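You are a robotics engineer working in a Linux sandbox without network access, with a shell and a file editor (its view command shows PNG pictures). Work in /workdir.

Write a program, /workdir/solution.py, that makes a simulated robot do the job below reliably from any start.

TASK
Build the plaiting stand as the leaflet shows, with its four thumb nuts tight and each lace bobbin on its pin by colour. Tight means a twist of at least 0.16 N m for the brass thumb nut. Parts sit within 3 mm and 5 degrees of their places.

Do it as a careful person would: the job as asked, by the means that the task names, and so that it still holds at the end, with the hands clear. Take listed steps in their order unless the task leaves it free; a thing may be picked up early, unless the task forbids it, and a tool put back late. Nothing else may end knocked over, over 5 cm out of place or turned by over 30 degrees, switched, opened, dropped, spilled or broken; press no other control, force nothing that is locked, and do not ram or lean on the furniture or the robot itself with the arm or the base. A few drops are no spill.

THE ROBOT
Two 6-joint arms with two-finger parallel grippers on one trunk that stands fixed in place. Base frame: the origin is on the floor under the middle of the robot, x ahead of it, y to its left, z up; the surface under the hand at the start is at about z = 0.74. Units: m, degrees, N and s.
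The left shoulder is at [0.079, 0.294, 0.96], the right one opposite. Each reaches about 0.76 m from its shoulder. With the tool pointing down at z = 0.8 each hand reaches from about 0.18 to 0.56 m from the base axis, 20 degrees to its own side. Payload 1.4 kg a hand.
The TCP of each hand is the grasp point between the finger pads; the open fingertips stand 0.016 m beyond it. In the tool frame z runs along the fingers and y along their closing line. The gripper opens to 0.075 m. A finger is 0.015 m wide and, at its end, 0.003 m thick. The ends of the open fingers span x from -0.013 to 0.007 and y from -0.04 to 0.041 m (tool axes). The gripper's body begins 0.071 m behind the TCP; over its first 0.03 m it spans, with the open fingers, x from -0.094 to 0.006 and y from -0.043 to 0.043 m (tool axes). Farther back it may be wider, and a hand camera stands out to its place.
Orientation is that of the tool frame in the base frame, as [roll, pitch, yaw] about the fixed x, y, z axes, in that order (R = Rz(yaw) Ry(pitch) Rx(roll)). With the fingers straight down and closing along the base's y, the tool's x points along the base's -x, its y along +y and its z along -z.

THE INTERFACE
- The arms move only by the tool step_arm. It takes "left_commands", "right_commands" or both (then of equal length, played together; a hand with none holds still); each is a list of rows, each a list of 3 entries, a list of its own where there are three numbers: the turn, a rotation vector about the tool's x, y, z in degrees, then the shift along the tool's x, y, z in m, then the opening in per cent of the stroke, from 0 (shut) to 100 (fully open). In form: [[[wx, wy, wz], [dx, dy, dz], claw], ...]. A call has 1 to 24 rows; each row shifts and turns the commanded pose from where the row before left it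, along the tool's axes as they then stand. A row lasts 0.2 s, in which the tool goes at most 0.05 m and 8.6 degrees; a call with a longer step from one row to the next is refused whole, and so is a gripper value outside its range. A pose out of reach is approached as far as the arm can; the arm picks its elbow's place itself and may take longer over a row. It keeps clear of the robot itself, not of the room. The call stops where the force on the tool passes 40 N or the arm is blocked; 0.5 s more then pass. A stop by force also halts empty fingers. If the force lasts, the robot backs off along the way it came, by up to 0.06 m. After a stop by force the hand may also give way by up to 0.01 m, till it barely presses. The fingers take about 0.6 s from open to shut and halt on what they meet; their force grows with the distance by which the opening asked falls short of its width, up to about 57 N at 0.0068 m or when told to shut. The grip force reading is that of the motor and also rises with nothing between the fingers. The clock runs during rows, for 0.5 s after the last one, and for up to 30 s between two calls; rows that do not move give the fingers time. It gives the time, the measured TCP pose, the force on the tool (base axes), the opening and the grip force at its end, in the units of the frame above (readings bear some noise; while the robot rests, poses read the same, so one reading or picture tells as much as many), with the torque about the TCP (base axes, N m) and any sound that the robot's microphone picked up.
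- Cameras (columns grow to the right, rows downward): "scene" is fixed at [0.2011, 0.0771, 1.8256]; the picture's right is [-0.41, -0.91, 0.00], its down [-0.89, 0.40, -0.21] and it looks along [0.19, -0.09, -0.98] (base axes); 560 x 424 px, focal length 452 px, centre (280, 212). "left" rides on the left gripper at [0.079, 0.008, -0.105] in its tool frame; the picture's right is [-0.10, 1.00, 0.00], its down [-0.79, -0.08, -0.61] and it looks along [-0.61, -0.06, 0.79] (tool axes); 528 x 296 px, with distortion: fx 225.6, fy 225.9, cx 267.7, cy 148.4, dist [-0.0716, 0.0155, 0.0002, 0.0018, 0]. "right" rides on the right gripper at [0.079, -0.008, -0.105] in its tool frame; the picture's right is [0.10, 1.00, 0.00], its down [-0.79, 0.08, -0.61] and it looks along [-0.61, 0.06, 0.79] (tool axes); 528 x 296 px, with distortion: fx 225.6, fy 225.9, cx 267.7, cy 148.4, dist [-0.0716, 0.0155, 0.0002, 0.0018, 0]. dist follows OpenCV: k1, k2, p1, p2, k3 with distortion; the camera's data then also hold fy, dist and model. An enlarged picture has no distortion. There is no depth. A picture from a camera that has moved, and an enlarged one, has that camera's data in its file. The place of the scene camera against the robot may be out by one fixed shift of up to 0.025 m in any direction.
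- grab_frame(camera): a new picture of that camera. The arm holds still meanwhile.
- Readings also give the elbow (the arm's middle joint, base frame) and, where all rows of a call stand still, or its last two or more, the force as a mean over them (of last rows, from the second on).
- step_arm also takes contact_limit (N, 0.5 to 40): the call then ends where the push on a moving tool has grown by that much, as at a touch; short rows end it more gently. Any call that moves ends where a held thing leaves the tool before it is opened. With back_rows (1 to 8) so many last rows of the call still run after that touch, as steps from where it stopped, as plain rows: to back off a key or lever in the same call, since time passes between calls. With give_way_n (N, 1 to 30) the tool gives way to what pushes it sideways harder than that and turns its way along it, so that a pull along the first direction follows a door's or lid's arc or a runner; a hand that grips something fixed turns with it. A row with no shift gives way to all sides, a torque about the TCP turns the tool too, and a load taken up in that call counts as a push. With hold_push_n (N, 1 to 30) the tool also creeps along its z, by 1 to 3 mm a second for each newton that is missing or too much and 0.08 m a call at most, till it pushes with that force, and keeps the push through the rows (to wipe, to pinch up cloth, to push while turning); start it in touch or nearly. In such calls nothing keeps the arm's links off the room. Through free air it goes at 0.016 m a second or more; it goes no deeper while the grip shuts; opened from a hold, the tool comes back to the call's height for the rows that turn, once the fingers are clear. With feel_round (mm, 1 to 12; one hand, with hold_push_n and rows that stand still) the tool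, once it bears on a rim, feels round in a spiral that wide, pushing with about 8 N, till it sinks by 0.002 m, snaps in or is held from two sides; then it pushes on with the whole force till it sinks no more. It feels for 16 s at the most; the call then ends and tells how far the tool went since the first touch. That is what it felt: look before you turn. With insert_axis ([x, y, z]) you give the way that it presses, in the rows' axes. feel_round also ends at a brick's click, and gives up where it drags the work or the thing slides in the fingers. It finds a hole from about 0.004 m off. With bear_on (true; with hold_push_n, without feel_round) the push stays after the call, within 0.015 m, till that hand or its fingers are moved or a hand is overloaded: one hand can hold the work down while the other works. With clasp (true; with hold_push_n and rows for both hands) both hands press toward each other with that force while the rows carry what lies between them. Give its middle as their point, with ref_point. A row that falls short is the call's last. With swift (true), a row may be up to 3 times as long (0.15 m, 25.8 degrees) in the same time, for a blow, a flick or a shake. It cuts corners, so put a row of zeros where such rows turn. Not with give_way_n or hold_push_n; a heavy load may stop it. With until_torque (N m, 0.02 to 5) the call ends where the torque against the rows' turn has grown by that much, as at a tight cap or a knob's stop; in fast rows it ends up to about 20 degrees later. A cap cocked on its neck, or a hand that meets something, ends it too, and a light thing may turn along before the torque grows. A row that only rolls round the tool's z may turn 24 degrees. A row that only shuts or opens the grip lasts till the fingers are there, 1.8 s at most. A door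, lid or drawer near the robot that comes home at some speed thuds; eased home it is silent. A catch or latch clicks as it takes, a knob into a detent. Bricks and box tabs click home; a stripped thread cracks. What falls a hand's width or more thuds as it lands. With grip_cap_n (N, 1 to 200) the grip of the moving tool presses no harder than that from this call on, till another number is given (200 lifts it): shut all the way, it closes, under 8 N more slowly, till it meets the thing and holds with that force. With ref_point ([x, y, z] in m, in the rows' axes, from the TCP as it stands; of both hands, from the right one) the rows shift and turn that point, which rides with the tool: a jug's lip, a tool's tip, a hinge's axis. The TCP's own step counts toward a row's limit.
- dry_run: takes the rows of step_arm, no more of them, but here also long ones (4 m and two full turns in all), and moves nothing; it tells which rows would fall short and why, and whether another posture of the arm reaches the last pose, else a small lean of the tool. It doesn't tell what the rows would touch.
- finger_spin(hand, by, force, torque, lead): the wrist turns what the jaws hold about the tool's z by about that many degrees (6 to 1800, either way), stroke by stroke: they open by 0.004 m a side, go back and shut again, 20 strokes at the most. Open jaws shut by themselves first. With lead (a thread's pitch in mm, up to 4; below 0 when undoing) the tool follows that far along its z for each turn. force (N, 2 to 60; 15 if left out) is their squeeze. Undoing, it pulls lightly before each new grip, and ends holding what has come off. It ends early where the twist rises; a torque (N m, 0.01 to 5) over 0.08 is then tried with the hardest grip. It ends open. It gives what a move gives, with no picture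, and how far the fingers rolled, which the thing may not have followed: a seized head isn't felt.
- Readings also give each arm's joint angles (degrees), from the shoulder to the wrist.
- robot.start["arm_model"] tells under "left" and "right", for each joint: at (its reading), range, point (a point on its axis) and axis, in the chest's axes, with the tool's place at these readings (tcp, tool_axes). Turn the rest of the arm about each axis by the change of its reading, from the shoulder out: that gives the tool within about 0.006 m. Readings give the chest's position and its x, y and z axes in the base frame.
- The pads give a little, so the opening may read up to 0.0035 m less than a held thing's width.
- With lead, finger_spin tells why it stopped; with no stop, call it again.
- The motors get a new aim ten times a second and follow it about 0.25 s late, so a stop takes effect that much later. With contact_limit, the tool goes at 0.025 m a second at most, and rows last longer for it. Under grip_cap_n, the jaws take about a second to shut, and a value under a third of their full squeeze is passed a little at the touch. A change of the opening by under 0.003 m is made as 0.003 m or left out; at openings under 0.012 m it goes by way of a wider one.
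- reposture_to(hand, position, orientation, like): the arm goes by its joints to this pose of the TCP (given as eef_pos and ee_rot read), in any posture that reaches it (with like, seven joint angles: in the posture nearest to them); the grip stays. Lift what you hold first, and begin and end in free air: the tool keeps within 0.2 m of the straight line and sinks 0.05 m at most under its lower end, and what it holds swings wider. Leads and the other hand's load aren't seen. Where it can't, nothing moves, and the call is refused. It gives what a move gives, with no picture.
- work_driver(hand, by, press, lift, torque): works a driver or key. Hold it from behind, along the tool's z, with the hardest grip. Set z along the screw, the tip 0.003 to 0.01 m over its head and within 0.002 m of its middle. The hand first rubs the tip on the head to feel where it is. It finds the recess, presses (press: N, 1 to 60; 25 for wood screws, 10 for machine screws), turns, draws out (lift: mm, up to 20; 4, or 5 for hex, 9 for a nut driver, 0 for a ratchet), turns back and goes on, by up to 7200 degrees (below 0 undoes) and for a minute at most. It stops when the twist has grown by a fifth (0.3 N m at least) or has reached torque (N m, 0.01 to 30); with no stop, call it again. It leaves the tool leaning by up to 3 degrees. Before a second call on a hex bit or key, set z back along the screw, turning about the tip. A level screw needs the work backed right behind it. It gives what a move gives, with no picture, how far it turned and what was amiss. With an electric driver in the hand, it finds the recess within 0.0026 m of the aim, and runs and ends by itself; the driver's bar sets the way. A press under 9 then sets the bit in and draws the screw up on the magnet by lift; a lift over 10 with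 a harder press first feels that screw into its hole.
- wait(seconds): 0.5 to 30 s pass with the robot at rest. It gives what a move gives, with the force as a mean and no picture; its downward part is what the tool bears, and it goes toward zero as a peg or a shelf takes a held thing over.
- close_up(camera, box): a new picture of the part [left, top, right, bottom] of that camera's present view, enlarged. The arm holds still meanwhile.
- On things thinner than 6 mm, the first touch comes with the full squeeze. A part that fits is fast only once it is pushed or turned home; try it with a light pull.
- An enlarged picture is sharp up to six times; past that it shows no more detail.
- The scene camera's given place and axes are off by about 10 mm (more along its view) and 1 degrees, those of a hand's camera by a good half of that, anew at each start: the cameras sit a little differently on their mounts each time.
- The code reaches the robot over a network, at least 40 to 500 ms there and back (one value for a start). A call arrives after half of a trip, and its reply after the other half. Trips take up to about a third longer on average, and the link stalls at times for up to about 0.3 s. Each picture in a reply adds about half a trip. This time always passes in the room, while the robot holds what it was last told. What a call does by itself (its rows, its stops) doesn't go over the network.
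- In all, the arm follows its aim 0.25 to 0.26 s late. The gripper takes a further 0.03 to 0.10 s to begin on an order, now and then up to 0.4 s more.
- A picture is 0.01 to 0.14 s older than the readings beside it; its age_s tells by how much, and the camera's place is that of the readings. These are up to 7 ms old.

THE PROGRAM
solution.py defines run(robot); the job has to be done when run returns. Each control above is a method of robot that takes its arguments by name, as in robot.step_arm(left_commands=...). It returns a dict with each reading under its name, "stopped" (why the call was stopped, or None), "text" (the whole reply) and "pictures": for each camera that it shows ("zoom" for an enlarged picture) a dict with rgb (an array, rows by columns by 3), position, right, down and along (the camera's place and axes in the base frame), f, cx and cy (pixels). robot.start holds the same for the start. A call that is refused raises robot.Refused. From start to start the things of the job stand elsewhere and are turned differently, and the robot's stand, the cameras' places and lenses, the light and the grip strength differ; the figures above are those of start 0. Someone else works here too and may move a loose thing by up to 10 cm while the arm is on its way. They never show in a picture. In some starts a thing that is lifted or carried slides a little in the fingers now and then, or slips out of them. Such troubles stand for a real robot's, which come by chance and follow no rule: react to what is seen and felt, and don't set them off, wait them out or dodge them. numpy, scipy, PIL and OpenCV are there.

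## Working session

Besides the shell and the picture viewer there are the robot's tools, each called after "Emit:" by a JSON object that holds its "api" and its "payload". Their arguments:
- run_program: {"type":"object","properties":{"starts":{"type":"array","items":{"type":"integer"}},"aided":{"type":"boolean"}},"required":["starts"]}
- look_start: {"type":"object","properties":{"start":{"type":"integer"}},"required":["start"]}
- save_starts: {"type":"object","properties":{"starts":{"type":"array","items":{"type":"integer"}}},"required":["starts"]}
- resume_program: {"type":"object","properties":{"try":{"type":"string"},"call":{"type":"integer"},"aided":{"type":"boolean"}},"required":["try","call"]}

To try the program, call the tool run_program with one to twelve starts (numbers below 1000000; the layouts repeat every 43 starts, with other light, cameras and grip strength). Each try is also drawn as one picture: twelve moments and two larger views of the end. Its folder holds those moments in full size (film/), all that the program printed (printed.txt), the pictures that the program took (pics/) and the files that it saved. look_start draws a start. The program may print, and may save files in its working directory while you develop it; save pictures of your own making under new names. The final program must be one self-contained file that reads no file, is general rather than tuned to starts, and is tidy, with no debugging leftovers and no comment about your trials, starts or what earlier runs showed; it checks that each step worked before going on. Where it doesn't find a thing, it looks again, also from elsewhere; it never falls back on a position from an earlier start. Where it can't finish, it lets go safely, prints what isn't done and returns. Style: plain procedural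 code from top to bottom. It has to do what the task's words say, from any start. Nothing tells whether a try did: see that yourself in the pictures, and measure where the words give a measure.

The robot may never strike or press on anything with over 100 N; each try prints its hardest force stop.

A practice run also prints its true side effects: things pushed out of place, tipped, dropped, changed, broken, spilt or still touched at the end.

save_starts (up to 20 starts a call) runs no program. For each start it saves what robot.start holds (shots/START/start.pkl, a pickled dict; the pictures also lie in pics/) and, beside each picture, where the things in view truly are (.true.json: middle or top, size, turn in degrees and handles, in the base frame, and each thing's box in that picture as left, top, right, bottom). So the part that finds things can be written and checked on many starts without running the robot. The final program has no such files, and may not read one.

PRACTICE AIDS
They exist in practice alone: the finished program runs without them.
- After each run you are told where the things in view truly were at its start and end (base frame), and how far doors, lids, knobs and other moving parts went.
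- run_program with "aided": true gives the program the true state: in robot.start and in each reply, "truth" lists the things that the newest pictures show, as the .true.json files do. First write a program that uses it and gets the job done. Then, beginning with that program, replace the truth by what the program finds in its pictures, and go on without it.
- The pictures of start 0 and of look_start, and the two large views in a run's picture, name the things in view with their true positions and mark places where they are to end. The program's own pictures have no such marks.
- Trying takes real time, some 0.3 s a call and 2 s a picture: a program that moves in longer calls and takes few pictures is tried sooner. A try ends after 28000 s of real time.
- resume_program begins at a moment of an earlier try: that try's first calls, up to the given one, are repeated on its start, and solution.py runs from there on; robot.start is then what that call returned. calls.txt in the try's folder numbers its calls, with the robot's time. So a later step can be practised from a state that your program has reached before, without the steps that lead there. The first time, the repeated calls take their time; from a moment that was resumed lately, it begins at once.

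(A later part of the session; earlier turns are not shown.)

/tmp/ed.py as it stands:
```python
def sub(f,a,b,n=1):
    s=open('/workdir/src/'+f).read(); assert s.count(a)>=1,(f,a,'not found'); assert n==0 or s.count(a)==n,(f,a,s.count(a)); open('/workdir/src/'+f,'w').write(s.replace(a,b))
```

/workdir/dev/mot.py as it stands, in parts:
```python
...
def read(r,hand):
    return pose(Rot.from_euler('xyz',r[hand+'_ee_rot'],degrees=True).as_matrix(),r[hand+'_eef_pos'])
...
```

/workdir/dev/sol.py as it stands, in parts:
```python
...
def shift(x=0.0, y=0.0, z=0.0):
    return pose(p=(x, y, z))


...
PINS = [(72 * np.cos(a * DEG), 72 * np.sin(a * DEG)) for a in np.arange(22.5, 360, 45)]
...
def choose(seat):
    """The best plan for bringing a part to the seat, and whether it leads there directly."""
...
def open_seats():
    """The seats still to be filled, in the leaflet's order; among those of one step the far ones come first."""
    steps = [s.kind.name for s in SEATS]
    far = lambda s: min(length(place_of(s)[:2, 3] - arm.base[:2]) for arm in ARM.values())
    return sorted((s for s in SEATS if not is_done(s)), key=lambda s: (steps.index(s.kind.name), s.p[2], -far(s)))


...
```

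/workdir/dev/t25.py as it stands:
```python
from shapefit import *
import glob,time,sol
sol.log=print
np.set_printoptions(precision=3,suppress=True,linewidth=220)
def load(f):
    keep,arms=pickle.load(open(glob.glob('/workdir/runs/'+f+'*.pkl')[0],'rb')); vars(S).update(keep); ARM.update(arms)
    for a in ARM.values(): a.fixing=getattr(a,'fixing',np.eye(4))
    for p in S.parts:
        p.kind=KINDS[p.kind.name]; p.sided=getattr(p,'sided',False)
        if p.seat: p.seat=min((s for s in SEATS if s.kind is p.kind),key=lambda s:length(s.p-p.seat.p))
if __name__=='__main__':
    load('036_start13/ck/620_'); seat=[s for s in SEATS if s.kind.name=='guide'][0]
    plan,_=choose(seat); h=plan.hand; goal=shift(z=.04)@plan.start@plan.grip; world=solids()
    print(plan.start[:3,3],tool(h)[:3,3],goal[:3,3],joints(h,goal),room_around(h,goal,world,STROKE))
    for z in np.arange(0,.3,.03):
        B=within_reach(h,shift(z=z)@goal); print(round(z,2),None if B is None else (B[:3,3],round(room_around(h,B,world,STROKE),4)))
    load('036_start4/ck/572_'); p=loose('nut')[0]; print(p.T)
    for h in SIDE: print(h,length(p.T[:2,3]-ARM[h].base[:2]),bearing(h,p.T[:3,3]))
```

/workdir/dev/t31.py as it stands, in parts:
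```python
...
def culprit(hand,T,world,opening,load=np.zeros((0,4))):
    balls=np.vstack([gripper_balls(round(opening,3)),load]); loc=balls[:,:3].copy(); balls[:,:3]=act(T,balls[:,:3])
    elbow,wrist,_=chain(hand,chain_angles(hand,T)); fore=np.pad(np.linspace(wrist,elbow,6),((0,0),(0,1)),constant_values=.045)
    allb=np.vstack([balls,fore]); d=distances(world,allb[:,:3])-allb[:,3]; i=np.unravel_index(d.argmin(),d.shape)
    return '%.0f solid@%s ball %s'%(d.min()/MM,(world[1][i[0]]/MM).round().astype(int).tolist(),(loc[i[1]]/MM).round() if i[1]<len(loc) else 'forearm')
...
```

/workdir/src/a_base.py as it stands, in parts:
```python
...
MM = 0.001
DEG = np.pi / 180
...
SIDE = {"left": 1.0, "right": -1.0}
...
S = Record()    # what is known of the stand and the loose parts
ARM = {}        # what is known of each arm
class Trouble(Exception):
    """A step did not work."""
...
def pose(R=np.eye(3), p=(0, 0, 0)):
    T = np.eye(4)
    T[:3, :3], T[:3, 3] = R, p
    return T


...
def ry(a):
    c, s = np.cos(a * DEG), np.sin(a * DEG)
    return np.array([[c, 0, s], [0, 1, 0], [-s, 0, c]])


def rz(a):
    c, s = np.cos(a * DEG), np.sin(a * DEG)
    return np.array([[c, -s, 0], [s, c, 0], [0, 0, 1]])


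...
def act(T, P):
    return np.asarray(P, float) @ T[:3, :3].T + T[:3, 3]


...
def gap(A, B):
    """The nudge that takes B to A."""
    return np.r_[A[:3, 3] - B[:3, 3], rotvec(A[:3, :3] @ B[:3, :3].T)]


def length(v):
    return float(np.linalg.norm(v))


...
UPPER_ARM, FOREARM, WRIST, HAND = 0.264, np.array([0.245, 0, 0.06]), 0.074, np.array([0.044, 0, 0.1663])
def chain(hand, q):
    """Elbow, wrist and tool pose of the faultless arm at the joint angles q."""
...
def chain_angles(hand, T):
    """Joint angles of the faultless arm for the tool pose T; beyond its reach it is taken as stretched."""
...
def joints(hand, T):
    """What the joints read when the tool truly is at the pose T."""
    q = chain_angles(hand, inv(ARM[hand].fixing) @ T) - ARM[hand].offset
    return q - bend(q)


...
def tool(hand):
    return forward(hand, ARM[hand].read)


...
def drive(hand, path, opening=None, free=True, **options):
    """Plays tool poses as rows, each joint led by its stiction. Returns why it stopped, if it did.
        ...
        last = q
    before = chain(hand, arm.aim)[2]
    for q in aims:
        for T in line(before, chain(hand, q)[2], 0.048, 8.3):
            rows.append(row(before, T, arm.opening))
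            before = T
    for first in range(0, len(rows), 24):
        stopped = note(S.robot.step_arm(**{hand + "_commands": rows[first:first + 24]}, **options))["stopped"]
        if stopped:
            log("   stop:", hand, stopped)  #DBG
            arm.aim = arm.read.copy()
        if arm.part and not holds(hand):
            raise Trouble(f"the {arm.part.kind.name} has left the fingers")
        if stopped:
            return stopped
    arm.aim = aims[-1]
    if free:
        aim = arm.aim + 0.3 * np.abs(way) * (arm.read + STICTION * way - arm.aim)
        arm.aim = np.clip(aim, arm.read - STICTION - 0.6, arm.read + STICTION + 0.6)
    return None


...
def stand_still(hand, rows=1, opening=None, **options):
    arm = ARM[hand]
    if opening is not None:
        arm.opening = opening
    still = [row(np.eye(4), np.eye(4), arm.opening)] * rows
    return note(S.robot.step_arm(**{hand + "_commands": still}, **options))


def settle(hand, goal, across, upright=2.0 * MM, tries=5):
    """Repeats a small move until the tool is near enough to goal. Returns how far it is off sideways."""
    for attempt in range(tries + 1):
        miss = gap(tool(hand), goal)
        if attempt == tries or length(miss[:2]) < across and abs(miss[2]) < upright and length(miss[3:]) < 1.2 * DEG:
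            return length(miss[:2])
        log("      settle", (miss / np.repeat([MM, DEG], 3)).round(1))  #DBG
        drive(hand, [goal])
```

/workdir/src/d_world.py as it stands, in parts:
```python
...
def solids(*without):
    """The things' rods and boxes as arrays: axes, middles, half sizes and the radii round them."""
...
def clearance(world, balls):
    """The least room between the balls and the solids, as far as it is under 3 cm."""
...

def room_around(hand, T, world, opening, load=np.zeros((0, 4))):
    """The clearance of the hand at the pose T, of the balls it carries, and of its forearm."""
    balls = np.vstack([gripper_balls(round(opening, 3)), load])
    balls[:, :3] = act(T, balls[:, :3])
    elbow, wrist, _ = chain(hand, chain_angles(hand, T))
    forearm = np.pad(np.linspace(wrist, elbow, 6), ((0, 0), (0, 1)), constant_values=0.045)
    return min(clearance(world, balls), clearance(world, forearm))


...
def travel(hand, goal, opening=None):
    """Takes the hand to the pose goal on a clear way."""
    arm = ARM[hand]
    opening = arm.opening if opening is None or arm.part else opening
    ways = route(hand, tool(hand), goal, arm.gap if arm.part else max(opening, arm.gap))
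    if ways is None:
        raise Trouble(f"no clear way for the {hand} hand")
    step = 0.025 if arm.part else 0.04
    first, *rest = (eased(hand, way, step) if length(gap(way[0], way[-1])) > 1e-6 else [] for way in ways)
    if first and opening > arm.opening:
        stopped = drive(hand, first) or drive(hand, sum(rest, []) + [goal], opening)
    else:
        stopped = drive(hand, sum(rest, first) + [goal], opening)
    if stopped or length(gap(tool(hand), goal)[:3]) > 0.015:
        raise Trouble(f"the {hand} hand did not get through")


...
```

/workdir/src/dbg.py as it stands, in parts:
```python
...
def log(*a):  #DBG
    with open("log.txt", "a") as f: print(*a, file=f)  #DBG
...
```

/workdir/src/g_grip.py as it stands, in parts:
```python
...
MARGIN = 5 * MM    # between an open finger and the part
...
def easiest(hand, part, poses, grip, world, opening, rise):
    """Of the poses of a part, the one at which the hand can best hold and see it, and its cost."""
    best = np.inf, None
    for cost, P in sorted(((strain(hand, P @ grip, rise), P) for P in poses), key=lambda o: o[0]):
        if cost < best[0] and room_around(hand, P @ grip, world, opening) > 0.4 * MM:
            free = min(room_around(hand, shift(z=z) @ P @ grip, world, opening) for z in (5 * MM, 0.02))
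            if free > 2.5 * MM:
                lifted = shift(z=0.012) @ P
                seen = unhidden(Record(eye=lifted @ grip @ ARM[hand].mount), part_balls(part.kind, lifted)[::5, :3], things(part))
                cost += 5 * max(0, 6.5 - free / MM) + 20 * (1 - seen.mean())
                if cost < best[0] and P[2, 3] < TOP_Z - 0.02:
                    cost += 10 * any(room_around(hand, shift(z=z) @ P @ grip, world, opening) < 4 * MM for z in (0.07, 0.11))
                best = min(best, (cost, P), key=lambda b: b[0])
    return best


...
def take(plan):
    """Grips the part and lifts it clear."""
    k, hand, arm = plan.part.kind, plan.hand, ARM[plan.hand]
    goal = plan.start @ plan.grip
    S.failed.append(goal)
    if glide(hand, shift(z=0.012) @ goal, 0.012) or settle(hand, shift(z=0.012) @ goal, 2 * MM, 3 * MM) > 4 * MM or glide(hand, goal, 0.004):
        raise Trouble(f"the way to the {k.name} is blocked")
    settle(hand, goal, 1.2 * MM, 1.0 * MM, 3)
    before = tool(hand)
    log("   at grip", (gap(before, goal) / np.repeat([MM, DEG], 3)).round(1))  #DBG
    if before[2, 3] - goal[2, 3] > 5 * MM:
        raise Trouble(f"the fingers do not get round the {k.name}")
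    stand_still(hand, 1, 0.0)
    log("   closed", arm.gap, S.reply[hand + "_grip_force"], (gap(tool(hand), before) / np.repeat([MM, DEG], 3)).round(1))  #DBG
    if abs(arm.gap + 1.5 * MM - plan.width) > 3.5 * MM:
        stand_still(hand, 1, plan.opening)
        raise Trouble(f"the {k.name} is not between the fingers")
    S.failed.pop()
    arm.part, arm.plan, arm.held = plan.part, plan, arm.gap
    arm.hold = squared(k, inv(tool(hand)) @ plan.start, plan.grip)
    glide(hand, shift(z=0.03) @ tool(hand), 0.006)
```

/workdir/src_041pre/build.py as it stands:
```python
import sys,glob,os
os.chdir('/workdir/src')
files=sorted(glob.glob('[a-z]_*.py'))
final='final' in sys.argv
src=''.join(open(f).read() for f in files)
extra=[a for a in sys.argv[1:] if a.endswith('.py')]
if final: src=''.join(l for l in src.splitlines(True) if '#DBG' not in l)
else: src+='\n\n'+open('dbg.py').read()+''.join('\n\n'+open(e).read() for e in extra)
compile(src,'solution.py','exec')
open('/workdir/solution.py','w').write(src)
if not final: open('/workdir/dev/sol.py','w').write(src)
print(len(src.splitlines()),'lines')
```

```bash
cat > /workdir/dev/topstats.py <<'E'
import glob,re,numpy as np
num=lambda s:[float(x) for x in re.findall(r'-?\d+\.?\d*',s)]
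for f in sorted(glob.glob('/workdir/runs/0[34]*/log.txt')):
    if f.split('/')[3]<'036': continue
    kind=None; out=[]; plan=''; n=0
    for l in open(f):
        t=l.strip()
        if t.startswith('plan top'): plan=' '.join(t.split()[2:10])
        if t.startswith('inspect'): kind=t.split()[1]
        if kind=='top':
            if t.startswith('attempt'): n+=1; v=num(t); last=v
            if t.startswith('sink') and n: print(f.split('/')[3],plan,'n',n,'in at',last[1:4],'sink',num(t)[:3],'drift',last[7:13]); n=0
E
python3 /workdir/dev/topstats.py; cat /workdir/src/e_calib.py
```

```text
036_start11 left tilt 10 cost 6.3 yaws 0 -90 n 1 in at [1.2, -1.7, -10.5] sink [3.3, -2.7, 12.5] drift [-0.0, -0.3, -2.2, -0.0, 0.6, 0.0]
036_start11 left tilt 10 cost 6.3 yaws 0 -90 n 2 in at [-0.9, -0.6, -7.7] sink [1.0, -2.2, 13.3] drift [0.7, -1.1, -2.2, -0.0, 0.6, 0.0]
036_start11 left tilt 10 cost 6.3 yaws 0 -90 n 1 in at [-2.3, -1.1, -9.2] sink [-0.6, -3.4, 12.8] drift [1.0, -1.2, -2.2, -0.0, 0.6, 0.0]
036_start11 left tilt 10 cost 6.3 yaws 0 -90 n 2 in at [-0.9, 0.4, -9.7] sink [1.1, -0.0, 13.2] drift [0.4, -2.2, -2.2, -0.0, 0.6, 0.0]
036_start11 left tilt 10 cost 6.3 yaws 0 -90 n 1 in at [-0.5, -0.9, -7.0] sink [1.0, -2.5, 13.3] drift [0.6, -1.7, -2.2, -0.0, 0.6, 0.0]
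036_start11 left tilt 10 cost 6.3 yaws 0 -90 n 1 in at [-2.0, 0.2, -10.3] sink [-0.4, -1.3, 13.0] drift [1.1, -2.1, -2.2, -0.0, 0.6, 0.0]
036_start11 left tilt 10 cost 6.3 yaws 0 -90 n 1 in at [-2.7, 1.1, -9.8] sink [-1.7, -0.1, 13.1] drift [0.6, -1.9, -2.2, -0.0, 0.6, 0.0]
036_start11 left tilt 10 cost 6.3 yaws 0 -90 n 1 in at [-1.5, 1.4, -9.6] sink [1.3, 0.1, 12.9] drift [-0.2, -1.8, -2.2, -0.0, 0.6, 0.0]
036_start11 left tilt 10 cost 6.3 yaws 0 -90 n 1 in at [-0.5, -1.5, -10.0] sink [1.1, -3.0, 13.2] drift [0.1, -1.9, -2.2, -0.0, 0.6, 0.0]
036_start11 left tilt 10 cost 6.3 yaws 0 -90 n 1 in at [-1.6, 1.8, -9.6] sink [-0.0, -0.2, 12.9] drift [0.1, -2.1, -2.2, -0.0, 0.6, 0.0]
036_start11 left tilt 10 cost 6.3 yaws 0 -90 n 1 in at [-0.1, 0.4, -9.0] sink [2.7, -1.4, 12.9] drift [-1.0, -1.4, -2.9, 0.1, 0.4, -0.2]
036_start11 left tilt 10 cost 6.3 yaws 0 -90 n 3 in at [-0.3, -0.4, -9.1] sink [2.4, -1.9, 12.8] drift [-0.5, -1.5, -2.9, 0.1, 0.4, -0.2]
036_start11 left tilt 10 cost 6.3 yaws 0 -90 n 2 in at [-0.8, -0.7, -9.6] sink [0.6, -2.3, 13.0] drift [0.2, -1.7, -2.9, 0.1, 0.4, -0.2]
036_start11 left tilt 10 cost 6.3 yaws 0 -90 n 1 in at [-0.8, -0.0, -10.0] sink [1.8, -1.9, 13.2] drift [0.0, -2.1, -2.9, 0.1, 0.4, -0.2]
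036_start11 left tilt 10 cost 6.3 yaws 0 -90 n 1 in at [-1.6, 0.8, -8.6] sink [-0.1, -0.5, 13.4] drift [0.4, -2.4, -2.9, 0.1, 0.4, -0.2]
036_start11 left tilt 10 cost 6.3 yaws 0 -90 n 1 in at [-1.6, 0.6, -7.5] sink [-0.9, -0.7, 13.2] drift [0.3, -2.3, -2.9, 0.1, 0.4, -0.2]
036_start11 left tilt 10 cost 6.3 yaws 0 -90 n 1 in at [-2.5, 2.0, -8.6] sink [-0.7, 1.1, 13.1] drift [0.1, -2.3, -2.9, 0.1, 0.4, -0.2]
036_start11 left tilt 10 cost 6.3 yaws 0 -90 n 1 in at [-2.9, 1.6, -10.1] sink [-1.5, -0.5, 12.8] drift [0.3, -2.2, -2.9, 0.1, 0.4, -0.2]
036_start11 left tilt 10 cost 6.3 yaws 0 -90 n 1 in at [-1.7, 1.7, -10.0] sink [0.0, 0.1, 13.1] drift [-0.3, -2.5, -2.9, 0.1, 0.4, -0.2]
036_start11 left tilt 10 cost 6.3 yaws 0 -90 n 1 in at [0.3, -0.6, -9.5] sink [3.2, -3.3, 13.3] drift [-0.9, -1.9, -0.2, -0.2, 0.2, 0.0]
036_start11 left tilt 10 cost 6.3 yaws 0 -90 n 2 in at [0.3, -1.2, -10.1] sink [2.9, -2.7, 13.5] drift [0.0, -2.9, -0.2, -0.2, 0.2, 0.0]
036_start11 left tilt 10 cost 6.3 yaws 0 -90 n 1 in at [-1.0, -0.7, -9.8] sink [1.1, -2.5, 13.4] drift [0.8, -3.2, -0.2, -0.2, 0.2, 0.0]
036_start11 left tilt 10 cost 6.3 yaws 0 -90 n 1 in at [-0.3, -0.6, -9.6] sink [1.3, -2.4, 13.3] drift [0.8, -3.5, -0.2, -0.2, 0.2, 0.0]
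036_start11 left tilt 10 cost 6.3 yaws 0 -90 n 1 in at [-1.3, -0.6, -8.7] sink [1.5, -2.0, 13.7] drift [1.0, -3.8, -0.2, -0.2, 0.2, 0.0]
036_start11 left tilt 10 cost 6.3 yaws 0 -90 n 1 in at [-1.4, 0.5, -9.6] sink [-0.1, -1.7, 13.5] drift [1.5, -4.2, -0.2, -0.2, 0.2, 0.0]
036_start11 left tilt 10 cost 6.3 yaws 0 -90 n 1 in at [-1.7, 1.6, -8.2] sink [0.3, 0.1, 13.7] drift [1.2, -4.3, -0.2, -0.2, 0.2, 0.0]
036_start11 left tilt 10 cost 6.3 yaws 0 -90 n 1 in at [-2.0, 1.3, -9.4] sink [0.1, -0.4, 13.5] drift [1.3, -4.3, -0.2, -0.2, 0.2, 0.0]
036_start11 left tilt 10 cost 6.3 yaws 0 -90 n 1 in at [-1.5, 1.8, -8.5] sink [-0.4, 0.6, 13.5] drift [1.3, -4.4, -0.2, -0.2, 0.2, 0.0]
036_start11 left tilt 10 cost 6.3 yaws 0 -90 n 2 in at [-0.8, 0.7, -6.4] sink [1.1, -0.3, 13.7] drift [0.9, -3.9, -0.2, -0.2, 0.2, 0.0]
036_start11 left tilt 10 cost 10.9 yaws 86 0 n 1 in at [-0.2, -0.2, -1.0] sink [-0.5, -0.4, 23.9] drift [-0.4, 0.5, -5.3, 0.5, 0.5, -0.2]
036_start11 left tilt 10 cost 10.9 yaws 86 0 n 4 in at [-0.8, 0.7, -1.0] sink [-0.6, 0.7, 23.8] drift [-0.6, 0.3, -5.3, 0.5, 0.5, -0.2]
036_start11 left tilt 10 cost 10.9 yaws 86 0 n 2 in at [1.3, 0.5, -1.2] sink [1.8, 0.4, 23.9] drift [-0.8, 0.3, -5.3, 0.5, 0.5, -0.2]
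036_start11 left tilt 10 cost 10.9 yaws 86 0 n 1 in at [-1.8, 0.9, -0.9] sink [-1.4, -0.3, 24.1] drift [-0.7, 0.4, -5.3, 0.5, 0.5, -0.2]
036_start11 left tilt 10 cost 10.9 yaws 86 0 n 1 in at [1.3, -0.1, -1.4] sink [3.8, -2.5, 23.0] drift [-0.9, 0.1, -5.3, 0.5, 0.5, -0.2]
036_start11 left tilt 10 cost 10.9 yaws 86 0 n 1 in at [-3.6, 3.0, -0.9] sink [-4.2, 3.9, 24.0] drift [0.9, -1.1, -5.3, 0.5, 0.5, -0.2]
036_start11 left tilt 10 cost 10.9 yaws 86 0 n 1 in at [-2.3, 2.1, -1.5] sink [-2.0, 2.2, 24.0] drift [-0.5, 0.2, -5.3, 0.5, 0.5, -0.2]
036_start11 left tilt 10 cost 10.9 yaws 86 0 n 1 in at [-0.3, 1.8, -1.0] sink [-0.4, 1.5, 24.1] drift [-1.0, 0.8, -5.3, 0.5, 0.5, -0.2]
036_start11 left tilt 10 cost 10.9 yaws 86 0 n 2 in at [0.4, 1.1, -6.4] sink [0.1, 1.4, 9.7] drift [0.6, -0.0, -3.0, 0.2, 0.3, 0.3]
036_start13 left tilt 10 cost 4.5 yaws 1 0 n 2 in at [-0.6, 0.3, -5.3] sink [-1.0, 0.4, 9.4] drift [0.9, 0.8, -3.9, 0.5, 0.5, 0.0]
036_start19 left tilt 10 cost 6.1 yaws 0 -89 n 1 in at [-0.7, 0.4, -3.4] sink [0.2, 1.2, 12.8] drift [-1.7, 0.2, -4.8, 0.4, 1.0, -0.1]
036_start2 left tilt 10 cost 3.8 yaws -1 -1 n 6 in at [2.3, 1.7, -0.9] sink [3.2, 1.3, 19.7] drift [-0.4, 1.5, -4.9, -0.1, 0.6, 0.1]
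036_start2 left tilt 10 cost 3.8 yaws -1 -1 n 1 in at [-0.6, -1.6, -9.2] sink [-0.5, -2.1, 6.9] drift [0.0, 0.9, -4.9, -0.1, 0.6, 0.1]
036_start4 left tilt 10 cost 6.3 yaws -2 -90 n 1 in at [0.8, -0.1, -1.9] sink [1.6, -0.0, 18.8] drift [-0.3, 0.2, -5.9, 0.3, 0.6, -0.2]
036_start6 left tilt 10 cost 3.4 yaws -1 -4 n 1 in at [0.8, -0.3, -2.3] sink [0.1, -0.6, 11.9] drift [-1.9, 1.0, -3.7, 0.4, 0.7, -0.0]
036_start7 left tilt 30 cost 18.8 yaws 0 -90 n 13 in at [-0.7, 0.1, -11.0] sink [-0.9, -0.2, 2.2] drift [-0.4, 0.8, -0.8, 0.5, 0.5, 0.3]
037_start0 left tilt 10 cost 3.8 yaws 0 0 n 1 in at [0.3, -0.1, -12.4] sink [1.9, -0.9, 1.4] drift [-2.0, 2.6, 3.8, 0.4, -0.1, -0.3]
037_start11 left tilt 10 cost 4.6 yaws 0 0 n 1 in at [0.0, 0.9, -12.9] sink [0.5, 1.4, 1.6] drift [-1.5, 2.9, -4.4, 1.2, 0.7, -0.1]
037_start13 left tilt 10 cost 4.5 yaws 0 0 n 3 in at [-0.1, 1.6, -7.2] sink [-0.9, 1.7, 11.8] drift [-0.6, 3.5, -7.7, 1.0, 0.7, -0.1]
037_start19 left tilt 10 cost 3.9 yaws 0 0 n 1 in at [-0.0, 0.9, -9.9] sink [-0.2, 0.7, 4.3] drift [-1.4, 4.4, -5.0, 0.9, 0.9, -0.1]
037_start2 left tilt 10 cost 3.8 yaws 0 0 n 1 in at [0.2, 0.4, -10.5] sink [0.9, 0.5, 0.8] drift [-2.3, 2.0, 1.5, 0.9, 0.4, -0.4]
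037_start3 left tilt 10 cost 3.0 yaws 0 -13 n 1 in at [-0.4, 0.7, -10.5] sink [0.2, 0.9, 2.9] drift [-0.3, 3.2, -0.7, 1.1, 0.1, -0.3]
037_start4 left tilt 10 cost 4.7 yaws -1 1 n 1 in at [1.4, -3.3, -0.9] sink [2.0, -7.0, 22.8] drift [-1.8, 2.1, -3.9, 0.6, 0.8, -0.2]
037_start4 left tilt 10 cost 4.7 yaws -1 1 n 14 in at [1.2, -0.4, -11.4] sink [1.6, 0.0, 1.0] drift [0.0, 1.2, -3.7, 0.7, 0.8, 0.0]
037_start52 left tilt 10 cost 4.0 yaws 0 0 n 1 in at [0.8, 0.8, -12.2] sink [0.6, -0.4, 0.2] drift [-1.3, 4.0, 0.7, 0.9, 0.1, -0.2]
037_start57 left tilt 10 cost 4.6 yaws 0 3 n 1 in at [0.2, -4.9, -2.2] sink [2.3, -10.0, 20.9] drift [-0.6, 3.2, -2.3, 0.9, 0.5, -0.3]
037_start57 left tilt 10 cost 4.6 yaws 0 3 n 4 in at [0.8, -0.3, -2.3] sink [1.0, 1.0, 13.2] drift [-0.3, 0.8, -2.3, 0.9, 0.5, -0.3]
037_start6 left tilt 10 cost 3.3 yaws -1 -1 n 1 in at [-1.1, 0.4, -11.1] sink [-0.6, -0.2, 3.0] drift [-0.1, 3.9, -2.9, 0.7, 0.5, 0.3]
041_start10 left tilt 10 cost 4.2 yaws 0 0 n 1 in at [1.1, -0.6, -1.1] sink [0.2, -0.4, 15.4] drift [-0.3, -0.5, -6.9, -0.3, 0.8, -0.2]
041_start11 left tilt 10 cost 4.6 yaws 0 0 n 1 in at [3.1, -2.1, -2.1] sink [5.2, -4.0, 21.2] drift [-0.2, 2.7, -6.7, 1.3, 0.9, 0.1]
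041_start11 left tilt 10 cost 4.6 yaws 0 0 n 2 in at [-1.0, 1.2, -7.8] sink [-2.6, 2.0, 6.2] drift [0.7, 2.1, -6.7, 1.3, 0.9, 0.1]
041_start12 left tilt 20 cost 6.5 yaws 0 -7 n 12 in at [6.1, -0.2, -1.3] sink [9.7, -0.6, 22.1] drift [0.8, 2.0, 0.6, 0.5, -0.1, -0.3]
041_start12 left tilt 20 cost 12.9 yaws 0 -97 n 9 in at [-1.1, 0.5, -10.5] sink [-2.6, 1.2, 4.2] drift [-1.5, 2.6, -5.6, 0.7, 1.4, 0.2]
041_start15 left tilt 10 cost 4.3 yaws 0 9 n 1 in at [0.4, 0.1, -1.9] sink [-0.4, 0.3, 15.4] drift [-1.0, 1.4, -5.4, 1.0, 0.6, -0.0]
041_start16 left tilt 30 cost 11.6 yaws 0 -1 n 1 in at [-1.1, 0.0, -8.2] sink [-2.1, 0.0, 8.2] drift [-2.0, 3.2, -4.3, 1.1, 0.9, -0.4]
041_start17 left tilt 10 cost 3.9 yaws 0 0 n 1 in at [3.7, -0.9, -1.0] sink [6.3, -2.2, 22.8] drift [-1.7, 1.2, -7.1, 1.2, 0.8, -0.3]
041_start17 left tilt 10 cost 3.9 yaws 0 0 n 2 in at [-0.7, 0.4, -6.5] sink [-2.3, 1.2, 8.2] drift [-0.3, 0.7, -7.1, 1.2, 0.8, -0.3]
041_start19 left tilt 10 cost 3.9 yaws 0 0 n 1 in at [-0.7, 1.2, -8.5] sink [-0.3, 1.2, 7.7] drift [-1.3, 2.1, -5.6, 1.1, 0.7, -0.3]
041_start3 left tilt 10 cost 3.0 yaws 1 -13 n 1 in at [-0.5, 0.5, -5.4] sink [-1.1, 0.8, 10.9] drift [-0.1, 3.0, -4.6, 1.1, 0.4, 0.3]
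041_start44 left tilt 15 cost 5.8 yaws 0 0 n 1 in at [3.1, 0.3, -0.9] sink [5.4, -0.0, 22.5] drift [-2.0, 1.9, -7.6, 0.9, 1.2, -0.4]
041_start44 left tilt 15 cost 5.8 yaws 0 0 n 2 in at [3.4, -0.7, -0.8] sink [5.9, -0.9, 22.7] drift [-1.0, 2.2, -7.6, 0.9, 1.2, -0.4]
041_start44 left tilt 15 cost 5.8 yaws 0 0 n 2 in at [-1.6, 0.5, -8.3] sink [-3.1, 0.6, 8.3] drift [-0.4, 2.6, -7.6, 0.9, 1.2, -0.4]
041_start48 left tilt 10 cost 3.8 yaws 0 0 n 1 in at [-0.3, 1.1, -8.8] sink [-0.5, 1.3, 3.4] drift [-0.7, 0.6, 0.8, 0.6, 0.5, -0.3]
041_start7 left tilt 30 cost 18.3 yaws 0 -90 n 21 in at [-2.2, 0.6, -10.6] sink [-2.6, 1.2, 2.2] drift [-1.7, 1.3, -6.3, 0.8, 1.3, 0.2]
041_start8 left tilt 15 cost 5.7 yaws 0 0 n 6 in at [-0.2, 0.1, -7.4] sink [-0.5, -0.1, 7.3] drift [-1.7, 3.0, -5.2, 1.0, 0.8, -0.0]


# ---------------------------------------------------------------- calibrating the arms on the foot

def begin(robot):
    S.robot, S.parts, S.foot, S.rack, S.dropped, S.failed = robot, [], None, None, None, []
    side = min(-555, robot.start["right_eef_pos"][1] / MM - 125)
    S.keep_off = [(box(600, 900, 0, 895, 700) + box(900, 50, 0, 1600, 0, side), np.eye(4))]
    for hand in SIDE:
        base = np.array(robot.start["arm_model"][hand]["point"][0]) * [1, 1, 0] + robot.start["chest position"]
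        ARM[hand] = Record(base=base, offset=np.zeros(6), fixing=np.eye(4), opening=STROKE, part=None, views=[], tips=[])
    note(robot.start)
    for hand, arm in ARM.items():
        arm.lens = robot.start["pictures"][hand]
        arm.mount = arm.given_mount = inv(chain(hand, arm.read)[2]) @ stated_pose(arm.lens)
        arm.aim = arm.read.copy()


def adjust():
    """Joint offsets, arm fixings, camera mounts and the foot's place that best explain all views of foot and fingers."""
    spread = np.r_[np.tile(np.r_[0.6, 0.4, 0.45, 2.5, 2, 3, np.repeat([4.5 * MM, 0.35 * DEG, 1.4 * MM, 0.18 * DEG], 3)], 2),
                   0.1, 0.1, 1.0]

    def unpack(x):
        x = x * spread
        for hand, own in zip(SIDE, (x[:18], x[18:36])):
            arm, s = ARM[hand], SIDE[hand]
            # The readings are squared up at the tool, so a wrist's offset comes with a shift of the whole arm.
            usual = np.array([4.1 * own[3], -s * (1.3 + 1.1 * own[4]), -3.1, 0.36 * s, -0.65, 0]) * np.repeat([MM, DEG], 3)
            arm.offset = own[:6]
            arm.mount = arm.given_mount @ nudge(np.eye(4), own[6:12])
            arm.fixing = nudge(shift(*arm.base), usual + own[12:]) @ shift(*-arm.base)
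        return nudge(S.foot, np.r_[x[36:38], 0, 0, 0, x[38]])

    def misses(x):
        foot = unpack(x)
        seen = [gap(forward(hand, read) @ arm.mount @ X, foot) / np.repeat([0.8 * MM, 0.18 * DEG], 3)
                for hand, arm in ARM.items() for read, X, _ in arm.views]
        seen += [(act(arm.mount, tip) - TIP) / (0.5 * MM) for arm in ARM.values() for tip in arm.tips]
        return np.concatenate([x] + [m / np.sqrt(np.sqrt(1 + m @ m / 12)) for m in seen])

    S.foot = unpack(least_squares(misses, np.zeros(39), max_nfev=15).x)


def view_fingers(hand):
    """Finds the fingertips in their camera's picture, for the calibration."""
    arm, T = ARM[hand], tool(hand)
    pic = snap(hand, T[:3, 3], 0.13)
    pic.img, pic.hands = 255 * (pic.img / 255) ** 0.6, []
    far = T[:3, 3] - pic.eye[:3, 3]
    seen, share = max((locate(fingertips(arm.gap), shift(*far * k) @ T, [pic], [6, 6, 6, 0.4, 0.4, 0.4], 0.015)
                       for k in (-0.06, -0.03, 0, 0.03, 0.06)), key=lambda g: g[1])
    log("fingers", hand, round(share, 2), np.round(act(inv(T) @ seen, TIP) / MM - TIP / MM, 1))  #DBG
    show("fingers", [pic], [(fingertips(arm.gap), seen)])  #DBG
    if share > 0.7:
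        arm.tips.append(act(inv(pic.eye) @ seen, TIP))


def search_foot(pic):
    """The foot's pose in a wide picture, if it is there."""
    found = []
    centre = pic.eye[:3, 3] + pic.eye[:3, :3] @ [0, -0.2, 1] * 0.3
    for x, y, yaw, z in itertools.product((-0.07, 0.07), (-0.14, 0, 0.14), range(0, 90, 6), (-0.015, 0.015)):
        T, shifts = pose(rz(yaw), (centre[0] + x, centre[1] + y, FOOT_Z + z)), grid(0.07, 0.005)
        scores = scan(BARE_FOOT, T, pic, shifts, 3.0, spacing=7)
        found.append((scores.max(), shift(*shifts[scores.argmax()]) @ T))
    best = None, 0.0
    for _, T in sorted(found, key=lambda f: -f[0])[:8]:
        best = max(best, fit(BARE_FOOT, T, [pic], [20, 20, 20, 4, 4, 6], (10, 8, 6, 4, 3, 3, 2)), key=lambda g: g[1])
    log("search_foot", best[1])  #DBG
    return best[0] if best[1] > 0.7 else None


def add_view(hand, pic, seen):
    ARM[hand].views.append((pic.read, inv(pic.eye) @ seen, pic))
    adjust()


def find_foot():
    for x, y in ((0.47, 0.07), (0.42, 0.15), (0.45, -0.05), (0.55, 0.1), (0.35, 0.05), (0.5, 0.25), (0.45, -0.2)):
        target = np.array([x, y, FOOT_Z])
        if hand := try_to_see(target, 0.32, slant=10):
            pic = snap(hand, target, 0.5)
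            seen = search_foot(pic)
            if seen is not None:
                S.foot = pose(rz(heading(seen[:3, 0])), [*seen[:2, 3], FOOT_Z])
                return add_view(hand, pic, seen)
    raise Trouble("the stand's foot is not to be found")


def view_foot(hand):
    """Fits the foot in a new picture and, if it is clear, adds that view to the calibration."""
    reach = 0.02 if ARM[hand].views else 0.05
    pic = snap(hand, S.foot[:3, 3], 0.26 + 2 * reach)
    best = S.foot, 0.0
    for yaw, far in itertools.product((0, -5, 5), (0, -0.05, 0.05)):
        start = nudge(S.foot, np.r_[(S.foot[:3, 3] - pic.eye[:3, 3]) * far, 0, 0, yaw * DEG])
        best = max(best, locate(BARE_FOOT, start, [pic], [20, 20, 20, 5, 5, 5], reach), key=lambda g: g[1])
        if best[1] > 0.85:
            break
    log("view_foot", hand, round(best[1], 2), np.round(gap(best[0], S.foot) / np.repeat([MM, DEG], 3), 1))  #DBG
    show("foot", [pic], [(BARE_FOOT, best[0])])  #DBG
    if best[1] > 0.72:
        add_view(hand, pic, best[0])


def label_side():
    """By how much the foot's frame has to be turned for the white label to lie toward -x."""
    patch = np.array([(-62.5 + x, y, 0) for x in (-6, 6) for y in range(-32, 33, 4)]) * MM
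    brightness = []
    for quarter in range(4):
        seen = [colour(pic, act(pic.eye @ X @ pose(rz(90 * quarter)), patch)) for arm in ARM.values() for _, X, pic in arm.views]
        brightness.append(np.median([c.min() for c in seen if c is not None] or [0]))
    log("label", brightness)  #DBG
    if max(brightness) < 1.5 * sorted(brightness)[-2]:
        raise Trouble("the foot's label is not to be seen")
    return pose(rz(90 * np.argmax(brightness)))


def calibrate():
    find_foot()
    for hand in SIDE:
        for aside, slant, distance in ((0, 15, 0.3), (50, 5, 0.25), (45, 35, 0.32), (0, 35, 0.26), (-45, 35, 0.32),
                                       (-50, 5, 0.25), (0, 0, 0.22)):
            if try_to_see(S.foot[:3, 3], distance, [hand], aside, slant):
                view_foot(hand)
                if len(ARM[hand].tips) < 3:
                    view_fingers(hand)
        if len(ARM[hand].views) < 3:
            raise Trouble(f"the {hand} camera does not see the foot well")
    adjust()
    for hand, arm in ARM.items(): log(hand, "rms", np.sqrt(np.mean([(gap(forward(hand, r) @ arm.mount @ X, S.foot) / np.repeat([MM, DEG], 3)) ** 2 for r, X, _ in arm.views], 0)).round(2))  #DBG
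    S.foot = S.foot @ label_side()
    for arm in ARM.values(): arm.views = []  #DBG
    log("foot", S.foot[:3, 3], heading(S.foot[:3, 0]))  #DBG
    for hand in SIDE: log(hand, ARM[hand].offset.round(2), (gap(ARM[hand].mount, ARM[hand].given_mount) / np.repeat([MM, DEG], 3)).round(2), [((act(ARM[hand].mount, t) - TIP) / MM).round(1) for t in ARM[hand].tips])  #DBG
```

```bash
cd /workdir; cp -r src src_042pre; cd src; cat > /tmp/e1.py <<'E'
import sys; sys.path.insert(0,'/tmp')
from ed import sub
# --- easing off
sub('a_base.py','''            log("   stop:", hand, stopped)  #DBG
            arm.aim = arm.read.copy()
''','''            log("   stop:", hand, stopped)  #DBG
            arm.aim = arm.sent = arm.read.copy()
''')
sub('a_base.py','''    arm.aim = aims[-1]
    if free:''','''    arm.aim = arm.sent = aims[-1]
    if free:''')
sub('a_base.py','''def settle(hand, goal, across, upright=2.0 * MM, tries=5):
    """Repeats a small move until the tool is near enough to goal. Returns how far it is off sideways."""
    for attempt in range(tries + 1):
        miss = gap(tool(hand), goal)
''','''def arrive(hand, goal):
    """Checks that the hand has followed its last move; where something holds it up, the push is taken back."""
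    arm = ARM[hand]
    if length(gap(tool(hand), goal)[:3]) > 0.015:
        log("   held up", (gap(tool(hand), goal) / np.repeat([MM, DEG], 3)).round(1), [l for l in S.reply["text"].splitlines() if "reach" in l or "leant" in l])  #DBG
        arm.aim = arm.sent
        drive(hand, [tool(hand)])
        raise Trouble(f"the {hand} hand did not get through")


def settle(hand, goal, across, upright=2.0 * MM, tries=5):
    """Repeats a small move until the tool is near enough to goal. Returns how far it is off sideways."""
    for attempt in range(tries + 1):
        arrive(hand, goal)
        miss = gap(tool(hand), goal)
''')
sub('d_world.py','''    if stopped or length(gap(tool(hand), goal)[:3]) > 0.015:
        raise Trouble(f"the {hand} hand did not get through")
''','''    if stopped:
        raise Trouble(f"the {hand} hand is blocked")
    arrive(hand, goal)
''')
sub('e_calib.py','arm.aim = arm.read.copy()','arm.aim = arm.sent = arm.read.copy()')
# --- the wrist's motor
sub('d_world.py','''    """The clearance of the hand at the pose T, of the balls it carries, and of its forearm."""''',
'''    """The clearance of the hand at the pose T, of the balls it carries, and of its forearm with the wrist's motor."""''')
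sub('d_world.py','''    elbow, wrist, _ = chain(hand, chain_angles(hand, T))
    forearm = np.pad(np.linspace(wrist, elbow, 6), ((0, 0), (0, 1)), constant_values=0.045)
    return min(clearance(world, balls), clearance(world, forearm))
''','''    return min(clearance(world, balls), clearance(world, forearm_balls(hand, T)))
''')
sub('d_world.py','''def room_around(hand,''','''def forearm_balls(hand, T):
    q = chain_angles(hand, T)
    elbow, wrist, _ = chain(hand, q)
    link = pose(rz(-SIDE[hand] * q[0]) @ ry(q[1] + q[2] + q[3] - 180), wrist)
    motor = [[*act(link, (x, 0, -WRIST)), 0.037] for x in (0.048, 0.072)]
    return np.array([[*p, 0.045] for p in np.linspace(wrist, elbow, 6)] + motor)


def room_around(hand,''')
# --- closing fingers
sub('g_grip.py','''        if cost < best[0] and room_around(hand, P @ grip, world, opening) > 0.4 * MM:''',
'''        if cost < best[0] and all(room_around(hand, P @ grip, world, opening - d) > 0.4 * MM for d in (0, 2 * MARGIN)):''')
sub('g_grip.py','''    if abs(arm.gap + 1.5 * MM - plan.width) > 3.5 * MM:
        stand_still(hand, 1, plan.opening)
        raise Trouble(f"the {k.name} is not between the fingers")''','''    if abs(arm.gap + 1.5 * MM - plan.width) > 3.5 * MM or length(gap(tool(hand), before)[:2]) > 3.2 * MM:
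        stand_still(hand, 1, plan.opening)
        raise Trouble(f"the {k.name} is not well between the fingers")''')
E
python3 /tmp/e1.py; python3 build.py; cd ../dev; sed -i 's/fore=np.pad(np.linspace(wrist,elbow,6),((0,0),(0,1)),constant_values=.045)/fore=sol.forearm_balls(hand,T)/' t31.py; cat > t35.py <<'E'
from t31 import *
for c in ('608','610','612','620'):
    load(f'041_start3/ck/{c}_'); T=tool('left'); print(T[:3,3],joints('left',T).round(),culprit('left',T,solids(),ARM['left'].gap), clearance(solids(),sol.forearm_balls('left',T)[-2:]), [l for l in S.reply['text'].splitlines() if 'leant' in l])
load('041_start3/ck/597_'); S.failed=[]; st=open_seats()[0]; plan,direct=choose(st); print(plan.cost)
E
python3 t35.py 2>&1 | tail -8; cat t30.py
```

```text
2033 lines
[0.223 0.081 0.808] [ 28.  21. 134.  28.  61.  70.] -23 solid@[370, 143, 908] ball forearm -0.0232713199108839 ['the left forearm leant on something, up to 23 N']
[0.221 0.082 0.813] [ 28.  21. 133.  31.  61.  70.] -23 solid@[370, 143, 908] ball forearm -0.023088964156806467 ['the left forearm leant on something, up to 12 N']
[0.218 0.083 0.816] [ 28.  21. 133.  33.  61.  70.] -22 solid@[370, 143, 908] ball forearm -0.02249019731581211 ['the left forearm leant on something, up to 8 N']
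[0.218 0.083 0.816] [ 28.  21. 132.  33.  61.  70.] -23 solid@[370, 143, 908] ball forearm -0.02267364178597927 ['the left forearm leant on something, up to 6 N']
44.68654908188963
from t25 import *
import sys
sol.log=lambda *a: None
sol.search=lambda *a,**k: None
tilt=lambda p: round(np.arctan2(p.grip[0,2],-p.grip[2,2])/DEG)
for f in sys.argv[1:]:
    flip=f.endswith('!'); f=f.rstrip('!')
    load(f); S.failed=[]; n=0; print(f)
    for p in S.parts: p.face=None; p.tight=getattr(p,'tight',False)
    if flip:
        for p in loose('nut'): p.face=-UP
    while open_seats():
        st=open_seats()[0]; t=time.time(); n+=1
        if n>40: break
        try: plan,direct=choose(st)
        except Trouble as e: print('FAIL',e,round(time.time()-t)); p=(parts_for(st) or [new_part(st.kind,np.eye(4))])[0]; S.parts+=[p]*(not any(p is q for q in S.parts)); p.seat=st; p.T=place_of(st); p.tight=True; continue
        print(st.kind.name[:3]+('' if direct else ' RELAY %d->%d w%d'%(lean(plan.start),lean(plan.goal),plan.width/MM)),plan.hand[0]+str(tilt(plan)),'c%.0f'%plan.cost,'%.0fs'%(time.time()-t) if time.time()-t>3 else '',end='| ')
        part=plan.part
        if direct: part.seat=st; part.T=place_of(st); part.tight=True
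        else:
            T=plan.goal
            if part.face is not None: part.face=T[:3,2]*np.sign(part.face@plan.start[:3,2])
            R=rz(heading(T[:3,2]))@ry(90) if is_lying(T) else np.eye(3)
            part.T=T if part.kind.square else pose(R,T[:3,3]+(rest_height(part.kind,R)-rest_height(part.kind,T))*UP)
    print()
```

```bash
cd /workdir/dev; cat > t35.py <<'E'
from t31 import *
load('041_start3/ck/597_'); S.failed=[]
G=np.array([[-0.612,-0.707,-0.354,0.203],[-0.612,0.707,-0.355,0.087],[0.501,-0.001,-0.866,0.784],[0,0,0,1]]); u,_,v=np.linalg.svd(G[:3,:3]); G[:3,:3]=u@v
for z in (.06,.05,.04,.03): B=sol.forearm_balls('left',shift(z=z)@G)[-2:]; print(z,B.round(3).tolist(),clearance(solids(),B))
print(S.foot,[ (act(S.foot,np.array([x,y,132])*MM)/MM).round() for x,y in PINS])
sol.log=print
st=open_seats()[0]; plan,direct=choose(st); print(plan.cost,direct,plan.hand,plan.start@plan.grip,joints(plan.hand,plan.start@plan.grip))
E
python3 t35.py 2>&1 | tail -22
```

```text
0.06 [[0.33, 0.15, 0.958, 0.037], [0.351, 0.138, 0.955, 0.037]] 0.004522569954395296
0.05 [[0.33, 0.15, 0.948, 0.037], [0.351, 0.138, 0.945, 0.037]] -0.004252682894468306
0.04 [[0.33, 0.15, 0.938, 0.037], [0.351, 0.138, 0.935, 0.037]] -0.012087177008390425
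0.03 [[0.33, 0.15, 0.928, 0.037], [0.351, 0.138, 0.925, 0.037]] -0.018036067008972166
[[-0.972 -0.236 -0.     0.381]
 [ 0.236 -0.972  0.     0.072]
 [-0.     0.     1.     0.785]
 [ 0.     0.     0.     1.   ]] [array([310.,  61., 917.]), array([339.,  14., 917.]), array([392.,   1., 917.]), array([439.,  29., 917.]), array([452.,  83., 917.]), array([424., 130., 917.]), array([370., 143., 917.]), array([323., 114., 917.])]
plan guide left tilt 10 cost 18.1 yaws -75 -14 lean 0 0 width 0.058
plan guide left tilt 25 cost 22.4 yaws -75 -29 lean 0 0 width 0.058
plan guide left tilt 10 cost 14.1 yaws 15 -14 lean 0 0 width 0.058
plan guide left tilt -10 cost 25.8 yaws 15 76 lean 0 0 width 0.058
plan guide left tilt -25 cost 44.7 yaws -45 15 lean 0 0 width 0.058
44.68654908188963 False left [[-0.641  0.707 -0.299  0.201]
 [ 0.641  0.707  0.298  0.078]
 [ 0.422 -0.001 -0.907  0.785]
 [ 0.     0.     0.     1.   ]] [54.218 44.501 98.977 60.464 85.529  6.106]
```

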